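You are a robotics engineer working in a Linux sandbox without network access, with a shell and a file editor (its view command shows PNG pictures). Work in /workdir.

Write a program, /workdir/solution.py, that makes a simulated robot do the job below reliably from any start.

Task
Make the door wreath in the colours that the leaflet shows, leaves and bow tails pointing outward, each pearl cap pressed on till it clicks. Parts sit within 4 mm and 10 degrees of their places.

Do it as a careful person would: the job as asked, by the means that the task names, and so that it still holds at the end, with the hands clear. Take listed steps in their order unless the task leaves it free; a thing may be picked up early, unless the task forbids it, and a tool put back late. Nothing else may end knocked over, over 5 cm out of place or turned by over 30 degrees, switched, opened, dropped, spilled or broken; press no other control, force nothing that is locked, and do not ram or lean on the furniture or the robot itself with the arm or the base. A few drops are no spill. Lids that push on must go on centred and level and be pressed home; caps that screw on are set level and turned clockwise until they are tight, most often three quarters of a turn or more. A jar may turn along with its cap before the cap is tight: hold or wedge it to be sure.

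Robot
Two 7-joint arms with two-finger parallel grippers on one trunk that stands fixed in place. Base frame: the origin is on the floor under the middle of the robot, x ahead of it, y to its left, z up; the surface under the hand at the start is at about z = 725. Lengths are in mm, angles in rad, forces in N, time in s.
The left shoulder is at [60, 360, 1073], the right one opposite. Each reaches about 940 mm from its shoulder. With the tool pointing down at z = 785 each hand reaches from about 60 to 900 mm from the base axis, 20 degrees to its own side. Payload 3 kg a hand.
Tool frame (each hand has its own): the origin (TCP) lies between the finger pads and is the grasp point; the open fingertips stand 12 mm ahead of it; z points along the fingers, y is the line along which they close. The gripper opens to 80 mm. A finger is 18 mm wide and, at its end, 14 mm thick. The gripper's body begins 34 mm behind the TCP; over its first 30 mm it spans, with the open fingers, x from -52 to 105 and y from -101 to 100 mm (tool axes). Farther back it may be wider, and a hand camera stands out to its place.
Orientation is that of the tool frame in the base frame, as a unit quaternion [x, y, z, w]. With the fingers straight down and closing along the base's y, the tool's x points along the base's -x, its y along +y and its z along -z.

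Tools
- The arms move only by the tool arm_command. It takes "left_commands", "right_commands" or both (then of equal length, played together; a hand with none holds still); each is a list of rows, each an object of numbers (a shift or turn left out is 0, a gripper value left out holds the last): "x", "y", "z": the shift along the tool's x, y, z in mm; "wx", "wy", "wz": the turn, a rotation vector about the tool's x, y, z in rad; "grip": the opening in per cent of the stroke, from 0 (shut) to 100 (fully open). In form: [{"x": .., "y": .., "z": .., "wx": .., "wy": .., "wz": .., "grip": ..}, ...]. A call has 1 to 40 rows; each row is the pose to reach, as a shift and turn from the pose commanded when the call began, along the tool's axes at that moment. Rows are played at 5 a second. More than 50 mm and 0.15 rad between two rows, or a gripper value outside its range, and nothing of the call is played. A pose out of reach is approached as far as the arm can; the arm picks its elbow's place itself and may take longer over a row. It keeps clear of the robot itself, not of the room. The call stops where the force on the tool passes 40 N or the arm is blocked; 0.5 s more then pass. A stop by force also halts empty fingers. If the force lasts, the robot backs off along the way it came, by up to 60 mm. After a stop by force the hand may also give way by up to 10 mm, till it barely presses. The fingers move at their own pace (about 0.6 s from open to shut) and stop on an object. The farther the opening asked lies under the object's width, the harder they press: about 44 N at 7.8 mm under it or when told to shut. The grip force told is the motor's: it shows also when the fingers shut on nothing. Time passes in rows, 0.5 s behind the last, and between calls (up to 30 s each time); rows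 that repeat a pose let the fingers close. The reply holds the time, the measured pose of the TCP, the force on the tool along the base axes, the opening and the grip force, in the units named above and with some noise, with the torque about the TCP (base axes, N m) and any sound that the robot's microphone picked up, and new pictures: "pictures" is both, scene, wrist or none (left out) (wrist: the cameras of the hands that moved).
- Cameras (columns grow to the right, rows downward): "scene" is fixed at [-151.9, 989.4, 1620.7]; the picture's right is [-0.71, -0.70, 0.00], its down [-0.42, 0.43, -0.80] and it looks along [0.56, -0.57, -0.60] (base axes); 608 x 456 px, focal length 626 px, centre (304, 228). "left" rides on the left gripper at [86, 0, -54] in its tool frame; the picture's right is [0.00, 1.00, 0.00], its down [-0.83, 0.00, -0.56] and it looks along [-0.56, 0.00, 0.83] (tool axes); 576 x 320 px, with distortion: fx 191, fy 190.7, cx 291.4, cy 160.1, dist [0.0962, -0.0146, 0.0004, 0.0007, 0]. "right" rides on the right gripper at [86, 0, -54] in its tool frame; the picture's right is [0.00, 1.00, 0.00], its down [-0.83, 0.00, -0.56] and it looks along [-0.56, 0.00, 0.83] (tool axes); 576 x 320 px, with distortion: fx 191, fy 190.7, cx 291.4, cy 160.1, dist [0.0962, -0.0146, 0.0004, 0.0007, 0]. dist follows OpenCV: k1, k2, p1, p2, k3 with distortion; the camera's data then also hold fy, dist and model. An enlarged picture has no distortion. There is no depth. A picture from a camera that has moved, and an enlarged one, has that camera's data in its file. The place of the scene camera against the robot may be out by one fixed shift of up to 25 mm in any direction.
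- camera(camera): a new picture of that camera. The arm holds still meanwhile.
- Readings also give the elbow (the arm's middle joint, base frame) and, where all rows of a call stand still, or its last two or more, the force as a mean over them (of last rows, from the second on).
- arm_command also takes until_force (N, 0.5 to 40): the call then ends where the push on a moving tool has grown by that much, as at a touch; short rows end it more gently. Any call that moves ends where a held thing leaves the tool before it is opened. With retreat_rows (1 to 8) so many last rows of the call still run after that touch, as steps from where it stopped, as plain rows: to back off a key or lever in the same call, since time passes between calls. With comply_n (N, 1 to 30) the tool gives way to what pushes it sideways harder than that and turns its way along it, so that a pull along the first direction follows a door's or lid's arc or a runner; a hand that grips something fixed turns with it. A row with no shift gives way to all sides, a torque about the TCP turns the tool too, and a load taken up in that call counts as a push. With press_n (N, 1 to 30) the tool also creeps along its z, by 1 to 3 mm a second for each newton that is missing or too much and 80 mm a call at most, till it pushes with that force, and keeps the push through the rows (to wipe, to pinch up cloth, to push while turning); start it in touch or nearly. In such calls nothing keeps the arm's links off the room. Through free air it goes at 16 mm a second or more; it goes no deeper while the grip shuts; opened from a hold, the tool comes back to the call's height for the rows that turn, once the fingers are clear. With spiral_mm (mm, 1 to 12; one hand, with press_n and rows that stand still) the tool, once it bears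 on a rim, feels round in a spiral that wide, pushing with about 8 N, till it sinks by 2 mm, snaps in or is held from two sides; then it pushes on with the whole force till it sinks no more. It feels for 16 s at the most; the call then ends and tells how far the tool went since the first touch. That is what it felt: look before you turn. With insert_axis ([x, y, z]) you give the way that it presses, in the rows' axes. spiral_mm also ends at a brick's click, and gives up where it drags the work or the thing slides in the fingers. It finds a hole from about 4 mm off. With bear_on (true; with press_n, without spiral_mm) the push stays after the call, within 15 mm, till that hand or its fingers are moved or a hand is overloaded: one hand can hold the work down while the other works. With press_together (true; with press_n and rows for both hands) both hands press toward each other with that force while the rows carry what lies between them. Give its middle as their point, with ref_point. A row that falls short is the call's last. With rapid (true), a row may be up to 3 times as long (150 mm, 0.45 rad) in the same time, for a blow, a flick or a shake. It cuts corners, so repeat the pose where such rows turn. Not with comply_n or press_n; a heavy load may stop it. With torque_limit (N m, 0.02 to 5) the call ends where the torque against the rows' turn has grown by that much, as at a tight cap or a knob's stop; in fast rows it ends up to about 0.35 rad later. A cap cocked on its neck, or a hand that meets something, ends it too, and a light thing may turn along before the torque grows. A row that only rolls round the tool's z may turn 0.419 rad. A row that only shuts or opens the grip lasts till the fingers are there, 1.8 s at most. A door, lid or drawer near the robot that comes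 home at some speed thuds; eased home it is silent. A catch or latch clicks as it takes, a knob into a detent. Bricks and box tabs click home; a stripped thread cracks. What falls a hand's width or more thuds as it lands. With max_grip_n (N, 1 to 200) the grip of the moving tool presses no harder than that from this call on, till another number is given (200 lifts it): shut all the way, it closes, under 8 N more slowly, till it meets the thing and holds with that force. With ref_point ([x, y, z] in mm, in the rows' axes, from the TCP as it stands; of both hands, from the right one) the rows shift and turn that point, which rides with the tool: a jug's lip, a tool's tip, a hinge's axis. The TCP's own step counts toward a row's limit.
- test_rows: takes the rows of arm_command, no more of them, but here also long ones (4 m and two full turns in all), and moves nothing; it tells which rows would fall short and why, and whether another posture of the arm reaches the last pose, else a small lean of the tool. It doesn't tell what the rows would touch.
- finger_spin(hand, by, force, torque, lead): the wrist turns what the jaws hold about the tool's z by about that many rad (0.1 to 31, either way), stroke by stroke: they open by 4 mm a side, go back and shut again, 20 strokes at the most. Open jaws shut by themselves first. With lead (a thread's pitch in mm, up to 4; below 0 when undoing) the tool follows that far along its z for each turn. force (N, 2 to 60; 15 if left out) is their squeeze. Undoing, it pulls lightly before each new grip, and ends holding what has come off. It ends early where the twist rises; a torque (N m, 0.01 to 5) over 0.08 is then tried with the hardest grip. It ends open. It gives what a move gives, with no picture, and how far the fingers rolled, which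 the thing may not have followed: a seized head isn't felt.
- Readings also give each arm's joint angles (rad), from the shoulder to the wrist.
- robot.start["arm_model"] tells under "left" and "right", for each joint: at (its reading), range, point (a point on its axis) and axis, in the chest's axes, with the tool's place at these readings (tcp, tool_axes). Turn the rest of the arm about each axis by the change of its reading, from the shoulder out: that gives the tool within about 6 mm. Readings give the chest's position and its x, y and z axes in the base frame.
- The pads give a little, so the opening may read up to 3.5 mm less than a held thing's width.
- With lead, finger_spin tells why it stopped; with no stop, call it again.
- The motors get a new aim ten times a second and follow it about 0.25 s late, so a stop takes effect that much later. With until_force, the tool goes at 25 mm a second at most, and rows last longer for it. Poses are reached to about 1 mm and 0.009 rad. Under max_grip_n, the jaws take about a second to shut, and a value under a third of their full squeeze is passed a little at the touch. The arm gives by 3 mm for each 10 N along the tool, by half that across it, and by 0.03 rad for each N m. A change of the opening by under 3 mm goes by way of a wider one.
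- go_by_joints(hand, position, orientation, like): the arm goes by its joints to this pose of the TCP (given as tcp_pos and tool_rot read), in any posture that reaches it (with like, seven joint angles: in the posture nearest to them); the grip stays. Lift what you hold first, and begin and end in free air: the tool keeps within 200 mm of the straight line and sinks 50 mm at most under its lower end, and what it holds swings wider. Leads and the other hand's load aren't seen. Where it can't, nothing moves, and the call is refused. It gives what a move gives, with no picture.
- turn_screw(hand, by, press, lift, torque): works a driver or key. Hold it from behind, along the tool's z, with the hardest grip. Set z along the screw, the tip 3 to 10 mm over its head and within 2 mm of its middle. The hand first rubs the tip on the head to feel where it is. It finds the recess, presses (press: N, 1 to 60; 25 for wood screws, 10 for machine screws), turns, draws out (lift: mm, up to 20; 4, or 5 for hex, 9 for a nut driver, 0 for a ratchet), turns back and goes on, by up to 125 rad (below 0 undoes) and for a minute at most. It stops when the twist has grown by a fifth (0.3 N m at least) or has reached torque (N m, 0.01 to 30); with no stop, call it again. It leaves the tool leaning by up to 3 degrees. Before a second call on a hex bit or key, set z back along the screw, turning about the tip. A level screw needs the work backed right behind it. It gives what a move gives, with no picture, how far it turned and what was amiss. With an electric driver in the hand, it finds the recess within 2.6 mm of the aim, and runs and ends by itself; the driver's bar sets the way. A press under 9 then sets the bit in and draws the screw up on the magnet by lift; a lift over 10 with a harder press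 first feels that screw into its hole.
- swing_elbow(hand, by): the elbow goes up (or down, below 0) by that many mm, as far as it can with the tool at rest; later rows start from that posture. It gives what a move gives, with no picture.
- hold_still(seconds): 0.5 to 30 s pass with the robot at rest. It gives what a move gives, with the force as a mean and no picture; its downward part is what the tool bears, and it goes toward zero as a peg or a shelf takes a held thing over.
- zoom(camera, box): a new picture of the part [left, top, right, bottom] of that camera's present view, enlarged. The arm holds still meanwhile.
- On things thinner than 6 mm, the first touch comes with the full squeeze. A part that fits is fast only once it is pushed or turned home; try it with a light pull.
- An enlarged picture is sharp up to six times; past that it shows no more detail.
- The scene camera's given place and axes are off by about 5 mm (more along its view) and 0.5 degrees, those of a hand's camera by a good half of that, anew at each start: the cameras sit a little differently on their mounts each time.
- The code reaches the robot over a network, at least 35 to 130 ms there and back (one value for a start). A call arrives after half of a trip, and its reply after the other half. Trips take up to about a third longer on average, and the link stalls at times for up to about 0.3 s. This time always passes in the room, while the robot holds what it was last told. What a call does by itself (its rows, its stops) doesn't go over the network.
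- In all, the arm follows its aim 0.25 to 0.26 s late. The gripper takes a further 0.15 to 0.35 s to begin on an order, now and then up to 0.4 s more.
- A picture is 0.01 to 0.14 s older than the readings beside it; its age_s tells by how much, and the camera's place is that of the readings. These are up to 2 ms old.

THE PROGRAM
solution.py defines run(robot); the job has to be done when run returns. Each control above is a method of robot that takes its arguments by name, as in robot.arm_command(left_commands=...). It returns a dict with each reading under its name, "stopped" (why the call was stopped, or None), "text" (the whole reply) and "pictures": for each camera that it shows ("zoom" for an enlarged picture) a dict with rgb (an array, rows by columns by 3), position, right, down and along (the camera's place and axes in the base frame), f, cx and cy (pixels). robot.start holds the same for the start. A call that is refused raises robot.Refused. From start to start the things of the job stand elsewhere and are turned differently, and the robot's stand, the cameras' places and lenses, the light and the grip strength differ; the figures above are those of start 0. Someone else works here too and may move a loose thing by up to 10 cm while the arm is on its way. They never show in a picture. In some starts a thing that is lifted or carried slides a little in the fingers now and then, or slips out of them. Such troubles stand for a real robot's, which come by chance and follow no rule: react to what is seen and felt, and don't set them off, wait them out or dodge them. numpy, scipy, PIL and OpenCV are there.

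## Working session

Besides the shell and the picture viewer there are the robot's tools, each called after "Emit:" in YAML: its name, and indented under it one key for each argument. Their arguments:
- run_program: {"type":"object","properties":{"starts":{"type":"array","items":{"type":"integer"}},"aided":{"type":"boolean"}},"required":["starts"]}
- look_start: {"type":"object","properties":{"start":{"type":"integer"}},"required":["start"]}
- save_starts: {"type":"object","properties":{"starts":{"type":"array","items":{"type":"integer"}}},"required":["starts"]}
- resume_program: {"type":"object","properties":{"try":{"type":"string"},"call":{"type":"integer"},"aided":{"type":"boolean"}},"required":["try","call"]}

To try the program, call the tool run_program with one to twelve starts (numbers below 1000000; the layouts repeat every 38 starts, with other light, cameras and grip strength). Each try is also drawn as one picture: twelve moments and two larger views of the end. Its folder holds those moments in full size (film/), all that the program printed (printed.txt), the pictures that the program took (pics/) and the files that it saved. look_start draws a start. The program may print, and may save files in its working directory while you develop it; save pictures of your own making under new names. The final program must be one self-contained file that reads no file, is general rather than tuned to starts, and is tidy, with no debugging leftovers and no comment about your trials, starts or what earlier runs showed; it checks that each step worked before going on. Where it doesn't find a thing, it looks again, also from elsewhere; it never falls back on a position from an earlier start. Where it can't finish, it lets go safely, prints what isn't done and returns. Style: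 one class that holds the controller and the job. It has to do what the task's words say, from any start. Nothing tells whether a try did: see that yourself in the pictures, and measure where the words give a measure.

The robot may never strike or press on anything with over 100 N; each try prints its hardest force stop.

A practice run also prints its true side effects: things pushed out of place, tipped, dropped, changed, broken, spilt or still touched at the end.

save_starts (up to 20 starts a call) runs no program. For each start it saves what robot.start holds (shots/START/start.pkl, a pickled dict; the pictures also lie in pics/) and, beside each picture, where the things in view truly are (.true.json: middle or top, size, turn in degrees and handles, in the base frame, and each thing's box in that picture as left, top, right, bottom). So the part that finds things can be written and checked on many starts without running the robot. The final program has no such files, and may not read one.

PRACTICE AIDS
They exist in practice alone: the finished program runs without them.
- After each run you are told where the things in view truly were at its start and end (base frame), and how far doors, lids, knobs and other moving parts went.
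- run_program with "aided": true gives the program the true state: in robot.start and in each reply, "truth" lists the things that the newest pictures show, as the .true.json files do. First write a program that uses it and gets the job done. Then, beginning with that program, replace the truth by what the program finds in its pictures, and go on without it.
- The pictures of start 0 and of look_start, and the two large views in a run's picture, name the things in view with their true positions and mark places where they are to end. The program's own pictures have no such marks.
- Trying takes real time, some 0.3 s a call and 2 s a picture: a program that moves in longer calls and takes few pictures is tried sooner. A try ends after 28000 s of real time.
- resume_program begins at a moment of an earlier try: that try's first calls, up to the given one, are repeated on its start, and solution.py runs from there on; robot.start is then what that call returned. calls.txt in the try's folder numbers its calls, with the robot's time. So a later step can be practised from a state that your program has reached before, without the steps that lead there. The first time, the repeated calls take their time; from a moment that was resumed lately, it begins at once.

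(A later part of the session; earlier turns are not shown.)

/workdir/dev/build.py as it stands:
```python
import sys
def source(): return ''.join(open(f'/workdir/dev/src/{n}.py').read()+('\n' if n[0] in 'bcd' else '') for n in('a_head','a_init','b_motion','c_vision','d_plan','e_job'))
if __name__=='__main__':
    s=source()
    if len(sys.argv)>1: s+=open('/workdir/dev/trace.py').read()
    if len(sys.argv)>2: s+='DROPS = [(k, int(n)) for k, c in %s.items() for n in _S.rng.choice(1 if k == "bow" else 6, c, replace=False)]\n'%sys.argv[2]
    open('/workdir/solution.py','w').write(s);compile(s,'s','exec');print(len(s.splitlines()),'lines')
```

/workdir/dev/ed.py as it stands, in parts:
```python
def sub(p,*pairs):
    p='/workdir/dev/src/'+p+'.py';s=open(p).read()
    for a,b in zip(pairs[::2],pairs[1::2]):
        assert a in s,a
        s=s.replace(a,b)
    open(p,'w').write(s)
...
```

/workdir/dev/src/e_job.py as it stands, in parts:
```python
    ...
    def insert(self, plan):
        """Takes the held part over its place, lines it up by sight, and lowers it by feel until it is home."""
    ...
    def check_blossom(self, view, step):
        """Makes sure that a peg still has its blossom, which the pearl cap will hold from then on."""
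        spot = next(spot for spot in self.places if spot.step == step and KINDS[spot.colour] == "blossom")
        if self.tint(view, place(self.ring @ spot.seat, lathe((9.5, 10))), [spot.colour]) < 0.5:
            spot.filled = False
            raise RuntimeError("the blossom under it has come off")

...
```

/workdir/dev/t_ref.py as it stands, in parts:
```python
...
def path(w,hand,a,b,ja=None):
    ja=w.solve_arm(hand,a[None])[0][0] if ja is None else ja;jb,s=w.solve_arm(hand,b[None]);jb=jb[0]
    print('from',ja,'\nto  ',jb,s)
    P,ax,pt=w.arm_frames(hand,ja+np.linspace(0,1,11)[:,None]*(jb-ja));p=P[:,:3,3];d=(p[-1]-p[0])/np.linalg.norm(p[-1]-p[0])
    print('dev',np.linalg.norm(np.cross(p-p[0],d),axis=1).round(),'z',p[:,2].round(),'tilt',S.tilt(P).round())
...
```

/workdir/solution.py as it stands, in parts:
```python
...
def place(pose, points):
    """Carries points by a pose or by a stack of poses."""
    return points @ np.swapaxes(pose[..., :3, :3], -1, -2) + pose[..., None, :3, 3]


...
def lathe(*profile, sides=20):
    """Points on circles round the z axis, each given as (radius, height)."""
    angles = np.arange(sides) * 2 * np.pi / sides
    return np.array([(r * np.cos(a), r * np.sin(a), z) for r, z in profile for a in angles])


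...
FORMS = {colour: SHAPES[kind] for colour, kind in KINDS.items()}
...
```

```bash
cd /workdir; sed -n 260,445p dev/src/c_vision.py; cat dev/src/d_plan.py
```

```text
            layers = {colour: self.sample(self.score(view, colour), pixels) for colour in HUES}
            light = self.sample(self.score(view, "white"), pixels)
            coloured = np.max([layers[colour] for colour in HUES], 0)
            disc = cv2.getStructuringElement(cv2.MORPH_ELLIPSE, (19, 19))
            layers["white"] = cv2.morphologyEx(light, cv2.MORPH_TOPHAT, disc) * (1 - coloured)
            layers["dark"] = cv2.morphologyEx(light, cv2.MORPH_BLACKHAT, disc[::2, ::2]) * layers["wood"]
            layers["spot"] = light - np.sort([np.roll(light, step, (0, 1)) for step in around], 0)[-3]
            layers["rise_x"], layers["rise_y"] = np.gradient(cv2.GaussianBlur(light, (0, 0), 1.0))
            better = distance < nearest
            nearest[better] = distance[better]
            for name, layer in layers.items():
                self.layers.setdefault(name, np.zeros_like(layer))[better] = layer[better]
            view.scores.clear()

    def find_ring(self):
        """The ring's pose from the map: a wooden band round a hole, turned so that the sockets' colours match."""
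        radius = np.hypot(*np.mgrid[-62:63, -62:63]) * CELL
        band, hole = (radius > 82) & (radius < 118), radius < 74
        wood = np.max([self.layers[colour] for colour in HUES], 0)
        kernel = (band / band.sum() - hole / hole.sum()).astype(np.float32)
        match = cv2.filter2D(wood, -1, kernel, borderType=cv2.BORDER_CONSTANT)
        row, column = np.unravel_index(match.argmax(), match.shape)
        poses = shift(MAP_X[row], MAP_Y[column], TABLE) @ turn("z", np.arange(360))
        spots = self.cells(place(poses, np.array([fitting(step)[:3, 3] for step in (0,) + SOCKETS])))
        red, green = (cv2.GaussianBlur(self.layers[colour], (0, 0), 3)[spots] for colour in ("red", "green"))
        colours = 3 * red[:, 0] + green[:, 1:].sum(1)
        return poses[colours.argmax()] if match.max() > 0.5 and colours.max() > 1.5 else None

    def find_line(self, rise, length, centres, yaws):
        """The pose (x across, y along) of the straight line on which the brightness rises most."""
        rise = cv2.GaussianBlur(np.clip(rise, -0.25, 0.25), (0, 0), 1.0)
        line = grid([0], np.linspace(-length / 2, length / 2, 60), [0])
        fits = []
        for yaw in yaws:
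            strength = rise[self.cells(centres[:, None] + place(turn("z", yaw), line))].mean(1)
            fits.append((strength.max(), shift(*centres[strength.argmax()]) @ turn("z", yaw)))
        strength, pose = max(fits, key=lambda fit: fit[0])
        return pose if strength > 0.06 else None

    def find_backdrop(self):
        """Finds the foot of the leaflet and the wall at the table's right end."""
        self.leaflet = self.find_line(self.layers["rise_x"], LEAFLET.width,
                                      grid(np.arange(700, 1020, 2), np.arange(-150, 300, 6), [TABLE]), range(-16, 17))
        self.wall = self.find_line(-self.layers["rise_y"], 400, grid([500], np.arange(-740, -420, 2), [TABLE]),
                                   range(-105, -74))
        if self.leaflet is not None:
            self.fit_leaflet()

    def fit_leaflet(self):
        """Refines the leaflet's pose by the outline of its lower part."""
        views = [view for view in self.overviews if view.tool[0, 3] > 500]
        lean = turn("y", LEAFLET.lean)
        sheet = [(place(lean, block(0.2, LEAFLET.width, 0, 120)), "white")]
        rest = [(place(self.leaflet @ lean, block(0.2, LEAFLET.width + 30, 100, 160)), "white")]
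        self.leaflet = self.align(views, sheet, self.leaflet, [8, 8, 0, 0, 0, 2], 12, rest).pose

    def loose_parts(self, colour):
        """The things of a colour that lie on the map away from the wreath and the leaflet."""
        layer = self.layers[colour]
        if colour == "white":
            mask, least, most, height = layer > 0.8, 100, 800, 19
        else:
            mask, least, most, height = cv2.morphologyEx(layer, cv2.MORPH_CLOSE, np.ones((3, 3))) > 0.5, 260, 9000, 32
        labels, _ = ndimage.label(mask & self.open_ground(colour))
        parts = []
        for index, box in enumerate(ndimage.find_objects(labels), 1):
            patch = labels[box] == index
            if least <= patch.sum() * CELL ** 2 <= most and max(patch.shape) * CELL < 160:
                cloud = GROUND[box][patch]
                likeness = np.clip(len(cloud) * CELL ** 2 / (1200 if KINDS[colour] == "blossom" else 400), 0.6, 1)
                if colour == "white":
                    narrow, wide = np.linalg.eigvalsh(np.cov(cloud[:, :2].T))
                    likeness = np.percentile(self.layers["spot"][box][patch], 75)
                    likeness *= (narrow / wide) ** 0.3 * min(len(cloud) * CELL ** 2 / 200, 1)
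                reach = min(np.linalg.norm((cloud.mean(0) - self.shoulder(hand))[:2]) for hand in HANDS)
                if likeness > 0.5 and reach < 940:
                    top = cloud + [0, 0, height + self.boards[box][patch].max() - TABLE]
                    parts.append(loose_part(colour, cloud.mean(0) + [0, 0, 12], top, likeness))
        return parts

    def votes(self, colour, points):
        """How far the overviews agree that a thing of a colour is at some points."""
        total, count = np.zeros((2, *points.shape[:-1]))
        for view in self.overviews:
            pixels, distance = self.sight(view, points)
            if (shown := distance < 480).any():
                image = self.score(view, colour)
                if colour == "white":
                    disc = cv2.getStructuringElement(cv2.MORPH_ELLIPSE, (25, 25))
                    plain = 1 - np.max([self.score(view, hue) for hue in HUES], 0)
                    image = np.minimum(cv2.morphologyEx(image, cv2.MORPH_TOPHAT, disc) * plain, 1.5)
                image = cv2.GaussianBlur(image, (0, 0), FORMS[colour].radius / 3.7)
                total += shown * np.log(self.sample(image, pixels) + 0.1)
                count += shown
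                view.scores.clear()
        return np.exp(total / count.clip(1)) * (count > 1)

    def search_heights(self, colour, parts):
        """Corrects the places of parts that seem to lie at the wreath: they may be on top of it, over the map."""
        parts = [part for part in parts if self.gaps_to_ring(part.point) < 25]
        if not parts:
            return
        box = grid(range(-33, 34, 3), range(-33, 34, 3), range(9, 56, 4))
        points = np.array([[*part.point[:2], TABLE] + box for part in parts])
        votes = self.votes(colour, points) * (self.backdrop_heights(20)[self.cells(points)] < TABLE + 1)
        for spot in self.places:
            if spot.filled and spot.colour == colour:
                seen = place(np.linalg.inv(self.ring @ spot.pose), points)
                votes *= FORMS[colour].tree.query(seen, distance_upper_bound=8)[0] > 8
        for part, near, worth in zip(parts, points, votes):
            point = near[worth.argmax()]
            if worth.max() > (1.15 if colour == "white" else 0.3):
                part.point, part.cloud = point, part.cloud + point - part.point
                part.likeness = worth.max() - 0.3 if colour == "white" else part.likeness
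                votes *= np.linalg.norm(points - point, axis=-1) > 20
            elif colour == "white":
                part.likeness *= 0.7

    def gaps_to_ring(self, points):
        """How far points are from the ring's band, seen from above."""
        return np.abs(np.linalg.norm((points - self.ring[:3, 3])[..., :2], axis=-1) - 100) - 20

    def open_ground(self, colour):
        """The cells in which a patch of this colour is neither part of the wreath nor a picture on the leaflet."""
        own = np.zeros(GROUND.shape[:2], np.uint8)
        for piece, piece_colour in sum(self.wreath_bodies(), [(HANGER, "red"), (HANGER, "white")]):
            if piece_colour == colour:
                corners = np.transpose(self.cells(place(self.ring, piece))[::-1]).astype(np.int32)
                cv2.fillConvexPoly(own, cv2.convexHull(corners), 1)
        own = ndimage.binary_dilation(own, iterations=6)
        return ~own & (self.backdrop_heights(0) < TABLE + 1)

    def wreath_bodies(self):
        """The fittings that show, and the parts that sit on the wreath, in the ring's frame."""
        done = [spot for spot in self.places if spot.pose is not None]
        covered = [(KINDS[spot.colour], spot.step) for spot in done if spot.step in PEGS]
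        fittings = [holder(kind, step) for kind in STEPS for step in STEPS[kind] if (kind, step) not in covered]
        return fittings, [body for spot in done for body in self.bodies(spot.colour, spot.pose)]

    def backdrop_heights(self, margin):
        """The height map of the leaflet and the walls; where they haven't been found, of where they could be."""
        heights = np.full(GROUND.shape[:2], TABLE)
        if self.leaflet is None:
            heights[GROUND[..., 0] > 820] = 2000
        else:
            behind, aside, _ = place(np.linalg.inv(self.leaflet), GROUND).transpose(2, 0, 1)
            slope = np.clip((behind + margin) / np.tan(np.radians(LEAFLET.lean)), 0, LEAFLET.length)
            heights += slope * (np.abs(aside) < LEAFLET.width / 2 + 2 + margin)
            heights[behind > LEAFLET.depth] = 2000
        heights[place(np.linalg.inv(self.wall_pose()), GROUND)[..., 0] > -margin] = 2000
        return heights

    def board_heights(self):
        """The height map of the wooden boards and the sockets on them."""
        wood = (self.layers["wood"] > 0.5) & (self.layers["yellow"] < 0.3)
        wood &= np.linalg.norm(GROUND - self.ring[:3, 3], axis=-1) > 126
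        wood = cv2.morphologyEx(wood.astype(np.uint8), cv2.MORPH_OPEN, np.ones((7, 7)))
        boards = np.zeros(wood.shape, np.uint8)
        for contour in cv2.findContours(wood, cv2.RETR_EXTERNAL, cv2.CHAIN_APPROX_SIMPLE)[0]:
            if cv2.contourArea(contour) * CELL ** 2 > 15000:
                cv2.fillConvexPoly(boards, np.rint(cv2.boxPoints(cv2.minAreaRect(contour))).astype(np.int32), 1)
        parts = np.max([self.layers[colour] for colour in KINDS if colour != "white"], 0)
        holes = (cv2.blur(self.layers["dark"], (3, 3)) > 0.8) & (cv2.blur(parts, (7, 7)) < 0.15)
        holes &= ndimage.binary_erosion(boards, iterations=8) & (ndimage.maximum_filter(self.layers["white"], 13) < 1.3)
        return TABLE + BOARD * boards + 10.0 * ndimage.binary_dilation(holes, np.ones((3, 3)), iterations=3)

    def blossom_order(self, view):
        """The blossoms' colours from the bow to the hanger in the leaflet's picture of the finished wreath, or None."""
        aside, up = np.meshgrid(np.arange(35.0, 175.0, 0.5), np.arange(14.0, 98.0, 0.5))
        panel = place(self.leaflet @ turn("y", LEAFLET.lean), np.dstack([0 * up, aside, up]))
        rgb = self.sample(view.rgb, self.project(view, panel)[0]).astype(np.float32)
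        hue, saturation, value = cv2.split(cv2.cvtColor(rgb / np.median(rgb, (0, 1)), cv2.COLOR_RGB2HSV))
        levels = {}
        for colour in ("pink", "yellow", "purple"):
            apart = (hue - np.mean(HUES[colour][:2]) + 180) % 360 - 180
            likeness = (saturation * value * np.exp(-(apart / 20) ** 2)).ravel()
            best = np.argsort(likeness)[-120:]
            if np.median(likeness[best]) < 0.06:
                return None
            levels[colour] = np.median(up.ravel()[best])
        order = sorted(levels, key=levels.get)
        return order if np.diff([levels[colour] for colour in order]).min() > 8 else None
    # ---- planning ----

    def seated_clouds(self):
        """The points of each part that sits on the wreath."""
        return [place(self.ring @ spot.pose, FORMS[spot.colour].points)
                for spot in self.places if spot.pose is not None]

    def map_heights(self, without=None, boards_up_to=np.inf):
        """The height map of everything on the table but for one loose part."""
        heights = np.maximum(self.surroundings, np.minimum(self.boards, boards_up_to))
        heights[self.gaps_to_ring(GROUND) < 1] = TABLE + 14
        clouds = [place(self.ring, FITTINGS)] + [part.cloud for part in self.loose if part is not without]
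        cloud = np.concatenate(clouds + self.seated_clouds())
        np.maximum.at(heights, self.cells(cloud), cloud[:, 2])
        return ndimage.maximum_filter(heights, 3)

    def update_heights(self):
        """Renews the map by which the arms travel; it leaves room for a part that isn't known."""
        self.heights = np.maximum(self.map_heights(), TABLE + 25)

    def working_room(self, tools, widths, heights):
        """The clearance of the gripper as it comes in along its z and shuts, or opens and leaves."""
        room = self.clearance(tools, widths, heights)
        for back in (0, 10, 25):
            room = np.minimum(room, self.clearance(tools @ shift(z=-back), widths + PLAY, heights))
        return room

    def postures(self, hand, tools, costs, most=700):
        """Of some tool poses, the cheapest that a hand reaches: their indices, joint angles and costs with strain."""
        wrists = np.linalg.norm(tools[:, :3, 3] - WRIST * tools[:, :3, 2] - self.shoulder(hand), axis=1)
        index = np.flatnonzero(wrists < 825)
        index = index[np.argsort(costs[index] + np.maximum(wrists[index] - 740, 0) / 40)[:most]]
        joints, strain = self.solve_arm(hand, tools[index])
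        reached = np.isfinite(strain)
        return index[reached], joints[reached], (costs[index] + strain)[reached]

    def setbacks_of(self, part):
        """The failed attempts at a part of this colour at this spot."""
        return [setback for setback in self.setbacks
                if setback.colour == part.colour and np.linalg.norm((setback.point - part.point)[:2]) < 20]

    def reach_for(self, tools, openings, costs):
        """The hand, tool pose and joint angles by which the fingers best get to one of some poses."""
        clear = self.clearance(tools, openings, self.map_heights()) > 0
        tools, costs = tools[clear], (costs + tilt(tools) / 20)[clear]
        ways = [(cost, hand, tools[index], joints) for hand in HANDS
                for index, joints, cost in zip(*self.postures(hand, tools, costs))]
        if not ways:
            raise RuntimeError("no hand gets there")
        return min(ways, key=lambda way: way[0])[1:]

    def plan_picks(self, part, hand, options, heights):
        """The grasps by which a hand can take a part from where it lies.

        The boards are mapped only roughly, so a grasp that seems to touch them is merely a worse one.
        """
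        index = np.flatnonzero((part.pose @ options.poses)[:, 2, 2] < -0.45)
        tools = part.pose @ options.poses[index]
        clear = self.working_room(tools, options.widths[index], self.map_heights(part, part.cloud[:, 2].min())) > 0
        index, tools = index[clear], tools[clear]
        room = self.working_room(tools, options.widths[index], heights)
        costs = options.costs[index] + (tilt(tools) / 45) ** 2
        costs += np.exp(-room.clip(0) / 1.5) + 2 * np.sqrt(-room.clip(max=0))
        for failed in (setback.tool for setback in self.setbacks_of(part)):
            costs += 4 * np.abs(tools[:, :3, 1] @ failed[:3, 1]) ** 8 * (tools[:, :3, 2] @ failed[:3, 2]).clip(0) ** 8
        chosen, joints, costs = self.postures(hand, tools, costs)
        joints, strain = self.solve_arm(hand, tools[chosen] @ shift(z=-STANDOFF), joints)
        reached = np.isfinite(strain)
        index = index[chosen[reached]]
        return Record(hand=hand, grasps=options.poses[index], widths=options.widths[index],
                      joints=joints[reached], costs=costs[reached])

    def rough_grasps(self, part, hand, spin):
        """Grasps that only serve to fetch a part: from the arm's side, across whatever comes between the pads.

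        With a spin about the tool's z, one finger is lower than the other.
        """
        swerve, lean, flip, back, lift = grid(range(-60, 61, 10), (10, 22, 30, 37, 45), (0, 180),
                                              range(-15, min(int(part.form.radius), 30), 5), (2, 6, 11)).T
        lift += np.sin(np.radians(lean)) * (9 + 16 * np.sin(np.radians(abs(spin))))
        heading = self.bearing(hand, part.point) + swerve
        tools = shift(*part.point[:2], part.cloud[:, 2].min()) @ turn("z", heading) @ shift(-back, 0, lift)
        tools = tools @ turn("y", -lean) @ DOWN @ turn("z", flip + spin) @ shift(z=-12)
        pinches = [self.pinch(chunk, part.cloud) for chunk in np.array_split(tools, 20)]
        contacts, counts = (np.concatenate(values) for values in zip(*pinches))
        middles, spans = contacts.mean(1), contacts[:, 1] - contacts[:, 0]
        skew = np.hypot(spans[:, 0], spans[:, 2]) / np.maximum(spans[:, 1], 1)
        at_edge = np.maximum(np.abs(contacts[..., [0, 2]] - [0, 3]) - 6, 0).sum((1, 2))
        costs = 2 + 8 * skew ** 2 + at_edge / 3 + np.abs(back) / 20
        good = (counts > 40) & (spans[:, 1] > 8) & (spans[:, 1] < 64) & (skew < 0.5) & (at_edge < 9)
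        good &= contacts[..., 2].max(1) < 9.5
        poses = np.linalg.inv(part.pose) @ tools[good] @ shift(y=middles[good, 1])
        return Record(poses=poses, widths=spans[good, 1] + 2, costs=costs[good])

    @staticmethod
    def pinch(tools, cloud):
        """Where the two pads would meet a cloud of points, in the tool frame, and how many points lie between them."""
        seen = place(np.linalg.inv(tools), cloud)
        between = (np.abs(seen[..., 0]) < 9.5) & (seen[..., 2] < 12)
        weights = np.stack([np.exp(side * seen[..., 1]) * between + 1e-40 for side in (-1, 1)], 1)
        return weights / weights.sum(2, keepdims=True) @ seen, between.sum(1)

    @staticmethod
    def levelled_grasps(part):
        """Those of a part's own grasps that would close at a slant, set level; they serve to roll it over."""
        options = part.form.grasps
        closing = (part.pose @ options.poses)[:, :3, 1]
        heading, slant = np.degrees([np.arctan2(closing[:, 1], closing[:, 0]), np.arcsin(closing[:, 2].clip(-1, 1))])
        pivots = shift(*(part.pose @ shift(z=options.height))[:3, 3]) @ turn("z", heading)
        tools = pivots @ turn("y", slant) @ np.linalg.inv(pivots) @ part.pose @ options.poses
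        kept = (np.abs(slant) > 5) & (np.abs(slant) < 28)
        return Record(poses=np.linalg.inv(part.pose) @ tools[kept], widths=options.widths[kept] + 2,
                      costs=options.costs[kept] / 2 + 1)

    def best_plan(self, picks, index, targets, costs, heights, slack):
        """The cheapest of some pairs of a pick and a pose to take the part to, or None."""
        tools = targets @ picks.grasps[index]
        kept = np.argsort(costs)[:4000]
        room = self.working_room(tools[kept], picks.widths[index[kept]], heights) + slack
        kept, room = kept[room > 0], room[room > 0]
        chosen, joints, costs = self.postures(picks.hand, tools[kept], costs[kept] + np.exp(-room / 1.5))
        if not len(chosen):
            return None
        costs += 0.05 * np.abs(joints - picks.joints[index[kept[chosen]]]).max(1)
        best = kept[chosen[costs.argmin()]]
        return Record(hand=picks.hand, grasp=picks.grasps[index[best]], width=picks.widths[index[best]],
                      pick_joints=picks.joints[index[best]], joints=joints[costs.argmin()], target=targets[best],
                      cost=costs.min(), place=None)

    def plan_seating(self, part, picks, places, heights):
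        """The best way to take a part straight to one of some places on the wreath, or None."""
        turns = turn("z", np.arange(part.form.sides) * 360 / part.form.sides)
        seats = np.concatenate([self.ring @ spot.seat @ turns for spot in places])
        index, seat = grid(np.flatnonzero(tilt(picks.grasps) < 31), range(len(seats))).T.astype(int)
        costs = picks.costs[index] + (tilt(picks.grasps[index]) / 20) ** 2
        plan = self.best_plan(picks, index, seats[seat], costs, heights, 1.2)
        if plan is not None:
            plan.place = min(places, key=lambda spot: np.linalg.norm((self.ring @ spot.seat - plan.target)[:3, 3]))
        return plan

    def free_spots(self, heights):
        """A few places on the bare table with room round them, handy for both arms."""
        room = ndimage.distance_transform_edt((heights < TABLE + 1) & self.tabletop) * CELL
        reach = np.max([np.linalg.norm((GROUND - self.shoulder(hand))[..., :2], axis=-1) for hand in HANDS], 0)
        costs = np.maximum(np.abs(reach - 570) - 20, 0) / 100 + np.maximum(75 - room, 0) / 12
        costs += np.maximum(450 - GROUND[..., 0], 0) / 60
        spots = []
        for _ in range(3):
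            spots.append(GROUND[np.unravel_index(costs.argmin(), costs.shape)])
            costs[np.linalg.norm(GROUND - spots[-1], axis=-1) < 50] = np.inf
        return np.array(spots)

    def plan_relay(self, part, picks, heights):
        """The best way to put a part down on a free spot, as nearly the right way up as it will rest, or None.

        Letting it go in a pose that it won't keep is a last resort.
        """
        index, lean, base = grid(range(len(picks.costs)), range(-130, 131, 5), (0, -1)).T.astype(int)
        rests = np.r_[part.form.rests, [shift(*-part.pose[:3, 3]) @ part.pose]]
        tools = rests[base] @ picks.grasps[index] @ turn("y", lean)
        index, tools = index[tools[:, 2, 2] < -0.35], tools[tools[:, 2, 2] < -0.35]
        lying = tools @ np.linalg.inv(picks.grasps)[index]
        apart, amiss = (np.degrees(np.arccos(np.clip(poses[:, 2, :3] @ rests[:, 2, :3].T, -1, 1)))
                        for poses in (lying, rests))
        worth = np.maximum(amiss[0] - 25, 0) / 6
        worth += (worth > worth[-1] - 3) * 3 * part.moves + (np.arange(len(rests)) == len(rests) - 1)
        costs = np.minimum((worth + (apart / 4) ** 2).min(1), 8 + apart[:, 0] / 6)
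        costs += picks.costs[index] + (tilt(tools) / 45) ** 2
        kept = np.argsort(costs)[:4000]
        index, tools, lying, costs = index[kept], tools[kept], lying[kept], costs[kept]
        lowest = place(lying, part.form.corners)[..., 2].min(1)
        gap = np.maximum(1 + lowest - self.clearance(tools, 40, np.zeros(heights.shape)), 0)
        lying = shift(z=TABLE + gap - lowest) @ lying
        costs += gap / 3 + (place(lying, part.form.middle[None])[:, 0, 2] - TABLE) / 4
        kept = np.flatnonzero(gap < 6)
        kept = kept[np.argsort(costs[kept])[:30]]
        if not len(kept):
            return None
        spots = self.free_spots(heights)
        option, spot, yaw = grid(kept, range(len(spots)), range(0, 360, 30)).T.astype(int)
        targets = turn("z", yaw) @ lying[option]
        targets = shift(*(spots[spot] - place(targets, part.form.middle[None])[:, 0])[:, :2].T) @ targets
        return self.best_plan(picks, index[option], targets, costs[option] + 0.2 * spot, heights, 0.0)

    def plan(self, part, places):
        """How to move a part: straight to the wreath if that can be done, else to a better spot."""
        heights = self.map_heights(part)
        picks = [self.plan_picks(part, hand, part.form.grasps, heights) for hand in HANDS]
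        plans = [self.plan_seating(part, options, places, heights)
                 for options in picks if places and len(options.costs)]
        if not any(plan and plan.cost < 5 + 3 * part.moves for plan in plans):
            picks += [self.plan_picks(part, hand, self.levelled_grasps(part), heights) for hand in HANDS]
            for spins in ([0], [-20, 20], [-40, 40]):
                picks += [self.plan_picks(part, hand, self.rough_grasps(part, hand, spin), heights)
                          for hand in HANDS for spin in spins]
                plans += [self.plan_relay(part, options, heights) for options in picks if len(options.costs)]
                picks = []
                if any(plans):
                    break
        return min(filter(None, plans), key=lambda plan: plan.cost, default=None)
```

```bash
cd /workdir; python - <<'E'
import sys;sys.path.insert(0,'dev')
from ed import *
sub('e_job','place(self.ring @ spot.seat, lathe((9.5, 10))), [spot.colour])','place(self.ring @ spot.pose, FORMS[spot.colour].points), [spot.colour])')
E
grep -n "def check_blossom" -A7 dev/src/e_job.py; python dev/build.py; awk 'length>120' solution.py | wc -l; cp -r dev/src dev/src_034; cp solution.py dev/sol034.py; grep -l "draw_ring\|make_room" runs/*/printed.txt | tr '\n' ' '; echo; ls runs | sed 's/_start/ /' | awk '{a[$1]=a[$1]" "$2} END{for(k in a)print k":"a[k]}' | sort | tail -22; cat dev/trace.py | head -80
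```

```text
373:    def check_blossom(self, view, step):
374-        """Makes sure that a peg still has its blossom, which the pearl cap will hold from then on."""
375-        spot = next(spot for spot in self.places if spot.step == step and KINDS[spot.colour] == "blossom")
376-        if self.tint(view, place(self.ring @ spot.pose, FORMS[spot.colour].points), [spot.colour]) < 0.5:
377-            spot.filled = False
378-            raise RuntimeError("the blossom under it has come off")
379-
380-    def fill(self, spot, pose):
1807 lines
0

008: 13
009: 13
010: 1 11 19 20 23 27 30 32 34 35 5 9
011: 1 11 19 27 30 34 35 9
012: 0 13 22 7
013: 10 13 14 19 22 23 25 3 30 33 37 8
014: 42 44 46 48 51 52 58 60 61 63 68 75
015: 12 15 16 17 18 2 21 24 26 28 29 31
016: 15
017: 113 36 38 45 50 59 80 84 86 89 96 98
022: 96
023: 21 96
024: 21 96
025: 118 120 122 134 204 227 235 238 242 249 45
026: 300 301 302 303 304 305 306 307 308 309 310
027: 10 11 12 14 16 7 8 9
028: 10 14 17 18 19 20 23 9
029: 17
030: 23
031: 23
032: 10
033: 9


# ---- development trace ----
import pickle, time, os, sys, traceback, resource
np.set_printoptions(suppress=True, precision=1, linewidth=220)
_T = open('trace.txt', 'w'); _S = Record(n=0, truth=[], k=0, t0=time.process_time(), rng=np.random.default_rng(), inject=0.0); os.makedirs('fits', exist_ok=True)
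def _t(*a): print(*a, file=_T, flush=True)
def _p(T): return '%s y%.0f t%.0f' % (T[:3, 3], np.degrees(np.arctan2(T[1, 0], T[0, 0])), np.degrees(np.arccos(np.clip(T[2, 2], -1, 1))))
def _d(a, b): o = offset(a, b); return np.r_[o[:3], np.degrees(o[3:])]
def _wrap(name):
    def deco(f):
        old = getattr(WreathMaker, name); setattr(WreathMaker, name, lambda self, *a, **k: f(old, self, *a, **k))
    return deco
class _Robot:
    def __init__(self, robot): self._r = robot; self.start = robot.start; self.Refused = robot.Refused
    def __getattr__(self, name):
        def f(**k):
            _S.n += 1; w = _S.w
            try: r = getattr(self._r, name)(**k)
            except Exception as e: _t('  #%d' % _S.n, name, 'REFUSED', e); raise
            if 'truth' in r and r['truth']: _S.truth = r['truth']
            h = k.get('hand') or ('left' if 'left_commands' in k else 'right' if 'right_commands' in k else None)
            heard = [l for l in r['text'].splitlines() if 'heard' in l]
            who = [f.name for f in traceback.extract_stack() if f.name not in ('<lambda>', '_', 'call', 'f')][-2:]
            if who[0] == 'push' and not h: h = _S.h
            _S.h = h
            if name == 'arm_command' or r['stopped'] or heard or (h and w.holds(h)):
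                if h: _t('  #%d' % _S.n, '/'.join(who), h[0], np.array(r[h + '_tcp_pos']), 'F', np.array(r[h + '_contact_force']), 'w', r[h + '_grip_width'], r['stopped'] or '', *heard)
                else: _t('  #%d' % _S.n, name, *heard)
            if 'like' in k and (r['stopped'] or np.abs(np.array(r[h + '_joint angles']) - k['like']).max() > 0.45): _t('     POSTURE #%d' % _S.n, w.joints(h), np.array(k['like']), np.array(r[h + '_joint angles']), np.array(k['position']))
            if 'press_n' in k: _t('     dt %.1f' % (r['clock'] - w.readings['clock']), [l for l in r['text'].splitlines() if not l.startswith(('left_', 'right_', 'clock', 'chest', 'heard'))])
            return r
        return f
@_wrap('__init__')
def _(old, self, robot): _S.w = self; old(self, _Robot(robot))
def _overlay(self, views, bodies, pose, tag, screens=()):
    ims = []
    for v in views[-3:]:
        im = v.rgb.copy(); e = self.edges(v, moved(pose, bodies), 1.5, screens)
        for p, f, g in zip(self.project(v, e.points)[0], e.found, e.gaps): cv2.circle(im, tuple(int(round(x)) for x in p), 1, (0, 255, 255) if f and abs(g) < .7 else (255, 0, 255), -1)
        ims.append(im)
    _S.k += 1; cv2.imwrite('fits/%03d_%s.jpg' % (_S.k, tag), np.hstack(ims)[:, :, ::-1])
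def _dump(self, views, **k):
    vs = [Record(**{**{a: b for a, b in vars(v).items() if a not in ('scores', 'rgb', 'hidden')}, 'png': cv2.imencode('.png', v.rgb)[1], 'hid': np.packbits(v.hidden)}) for v in views]
    pickle.dump({**dict(views=vs, wb=self.white_balance, me=self.mount_errors, ring=self.ring, places=self.places, truth=_S.truth), **k}, open('fits/%03d.pkl' % _S.k, 'wb'))
def _truth(colour, pose):
    pts = FORMS[colour].corners; mid = place(pose, ((pts.min(0) + pts.max(0)) / 2)[None])[0]
    ts = sorted([t for t in _S.truth if np.linalg.norm(mid - t['centre']) < 15 and KINDS[colour] in t['name']], key=lambda t: np.linalg.norm(mid - t['centre']))
    return ' truth-fit %s y%s t%s' % (ts[0]['centre'] - mid, ts[0]['yaw'], ts[0]['tilt']) if ts else ''
@_wrap('align')
def _(old, self, views, bodies, pose, spread, reach=5.0, screens=()):
    r = old(self, views, bodies, pose, spread, reach, screens); who = sys._getframe(2).f_code.co_name
    if who not in ('fit_part', 'fit_pearl', '<listcomp>'):
        _overlay(self, views, bodies, r.pose, who, screens); _dump(self, views, bodies=bodies, pose=pose, spread=spread, reach=reach, screens=screens)
        _t('  fit', _S.k, who, 'q%.2f' % r.share, _d(pose, r.pose), _truth(bodies[0][1], r.pose @ self.held.pose if who == 'measure_held' else r.pose) if who != 'follow_ring' else '')
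    return r
@_wrap('measure_held')
def _(old, self):
    old(self)
    if _S.inject and getattr(self.held, 'tested', 0) == 0 and _S.rng.random() < _S.inject:
        a = _S.rng.uniform(0, 6.28); d = _S.rng.uniform(2, 3.5) * np.array([np.cos(a), np.sin(a)]); self.held.pose = shift(*d) @ self.held.pose; _t('  INJECT', d)
    self.held.tested = 1
@_wrap('fit_part')
def _(old, self, views, colour, point):
    r = old(self, views, colour, point); _overlay(self, views, self.bodies(colour), shift(*point) if r is None else r.pose, 'locate'); _dump(self, views, colour=colour, point=point)
    _t('  fit', _S.k, 'locate', colour, point, 'q%.2f' % (r.share if r else 0), *(() if r is None else (_p(r.pose), 'low %.1f' % place(r.pose, FORMS[colour].corners)[:, 2].min(), _truth(colour, r.pose))))
    return r
@_wrap('plan')
def _(old, self, part, places):
    r = old(self, part, places)
    if r is None or r.place is None or r.cost > 3: pickle.dump({k: v for k, v in vars(self).items() if k in ('ring', 'places', 'boards', 'surroundings', 'tabletop', 'leaflet', 'wall', 'setbacks')} | dict(loose=[Record(**{a: b for a, b in vars(p).items() if a not in ('views', 'form')}, me=p is part) for p in self.loose]), open('fits/%03d_plan.pkl' % _S.k, 'wb'))
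    _t('PLAN', '#%d' % _S.n, part.colour, 'NONE' if r is None else '%s to %s cost %.1f w %.0f tilt %.0f/%.0f grasp %s target %s' % (r.hand, r.place.step if r.place else 'RELAY', r.cost, r.width, tilt(part.pose @ r.grasp), tilt(r.target @ r.grasp), _p(r.grasp), _p(r.target)))
    return r
@_wrap('take_stock')
def _(old, self):
    old(self); _t('STOCK #%d' % _S.n, _p(self.ring), 'leaflet', _p(self.leaflet), 'wall', None if self.wall is None else _p(self.wall), [sum(p.colour == c for p in self.loose) for c in KINDS], *[self.mount_errors[h] * [1, 1, 1, 57, 57, 57] for h in HANDS])
    _S.k += 1; _dump(self, self.overviews, leaflet=self.leaflet, wall=self.wall)
    im = np.repeat(np.clip((self.map_heights() - TABLE) * 5, 0, 255).astype(np.uint8)[..., None], 3, 2); cv2.imwrite('fits/%03d_map.png' % _S.k, im[::-1, ::-1])
@_wrap('attempt')
def _(old, self, name, *actions):
```

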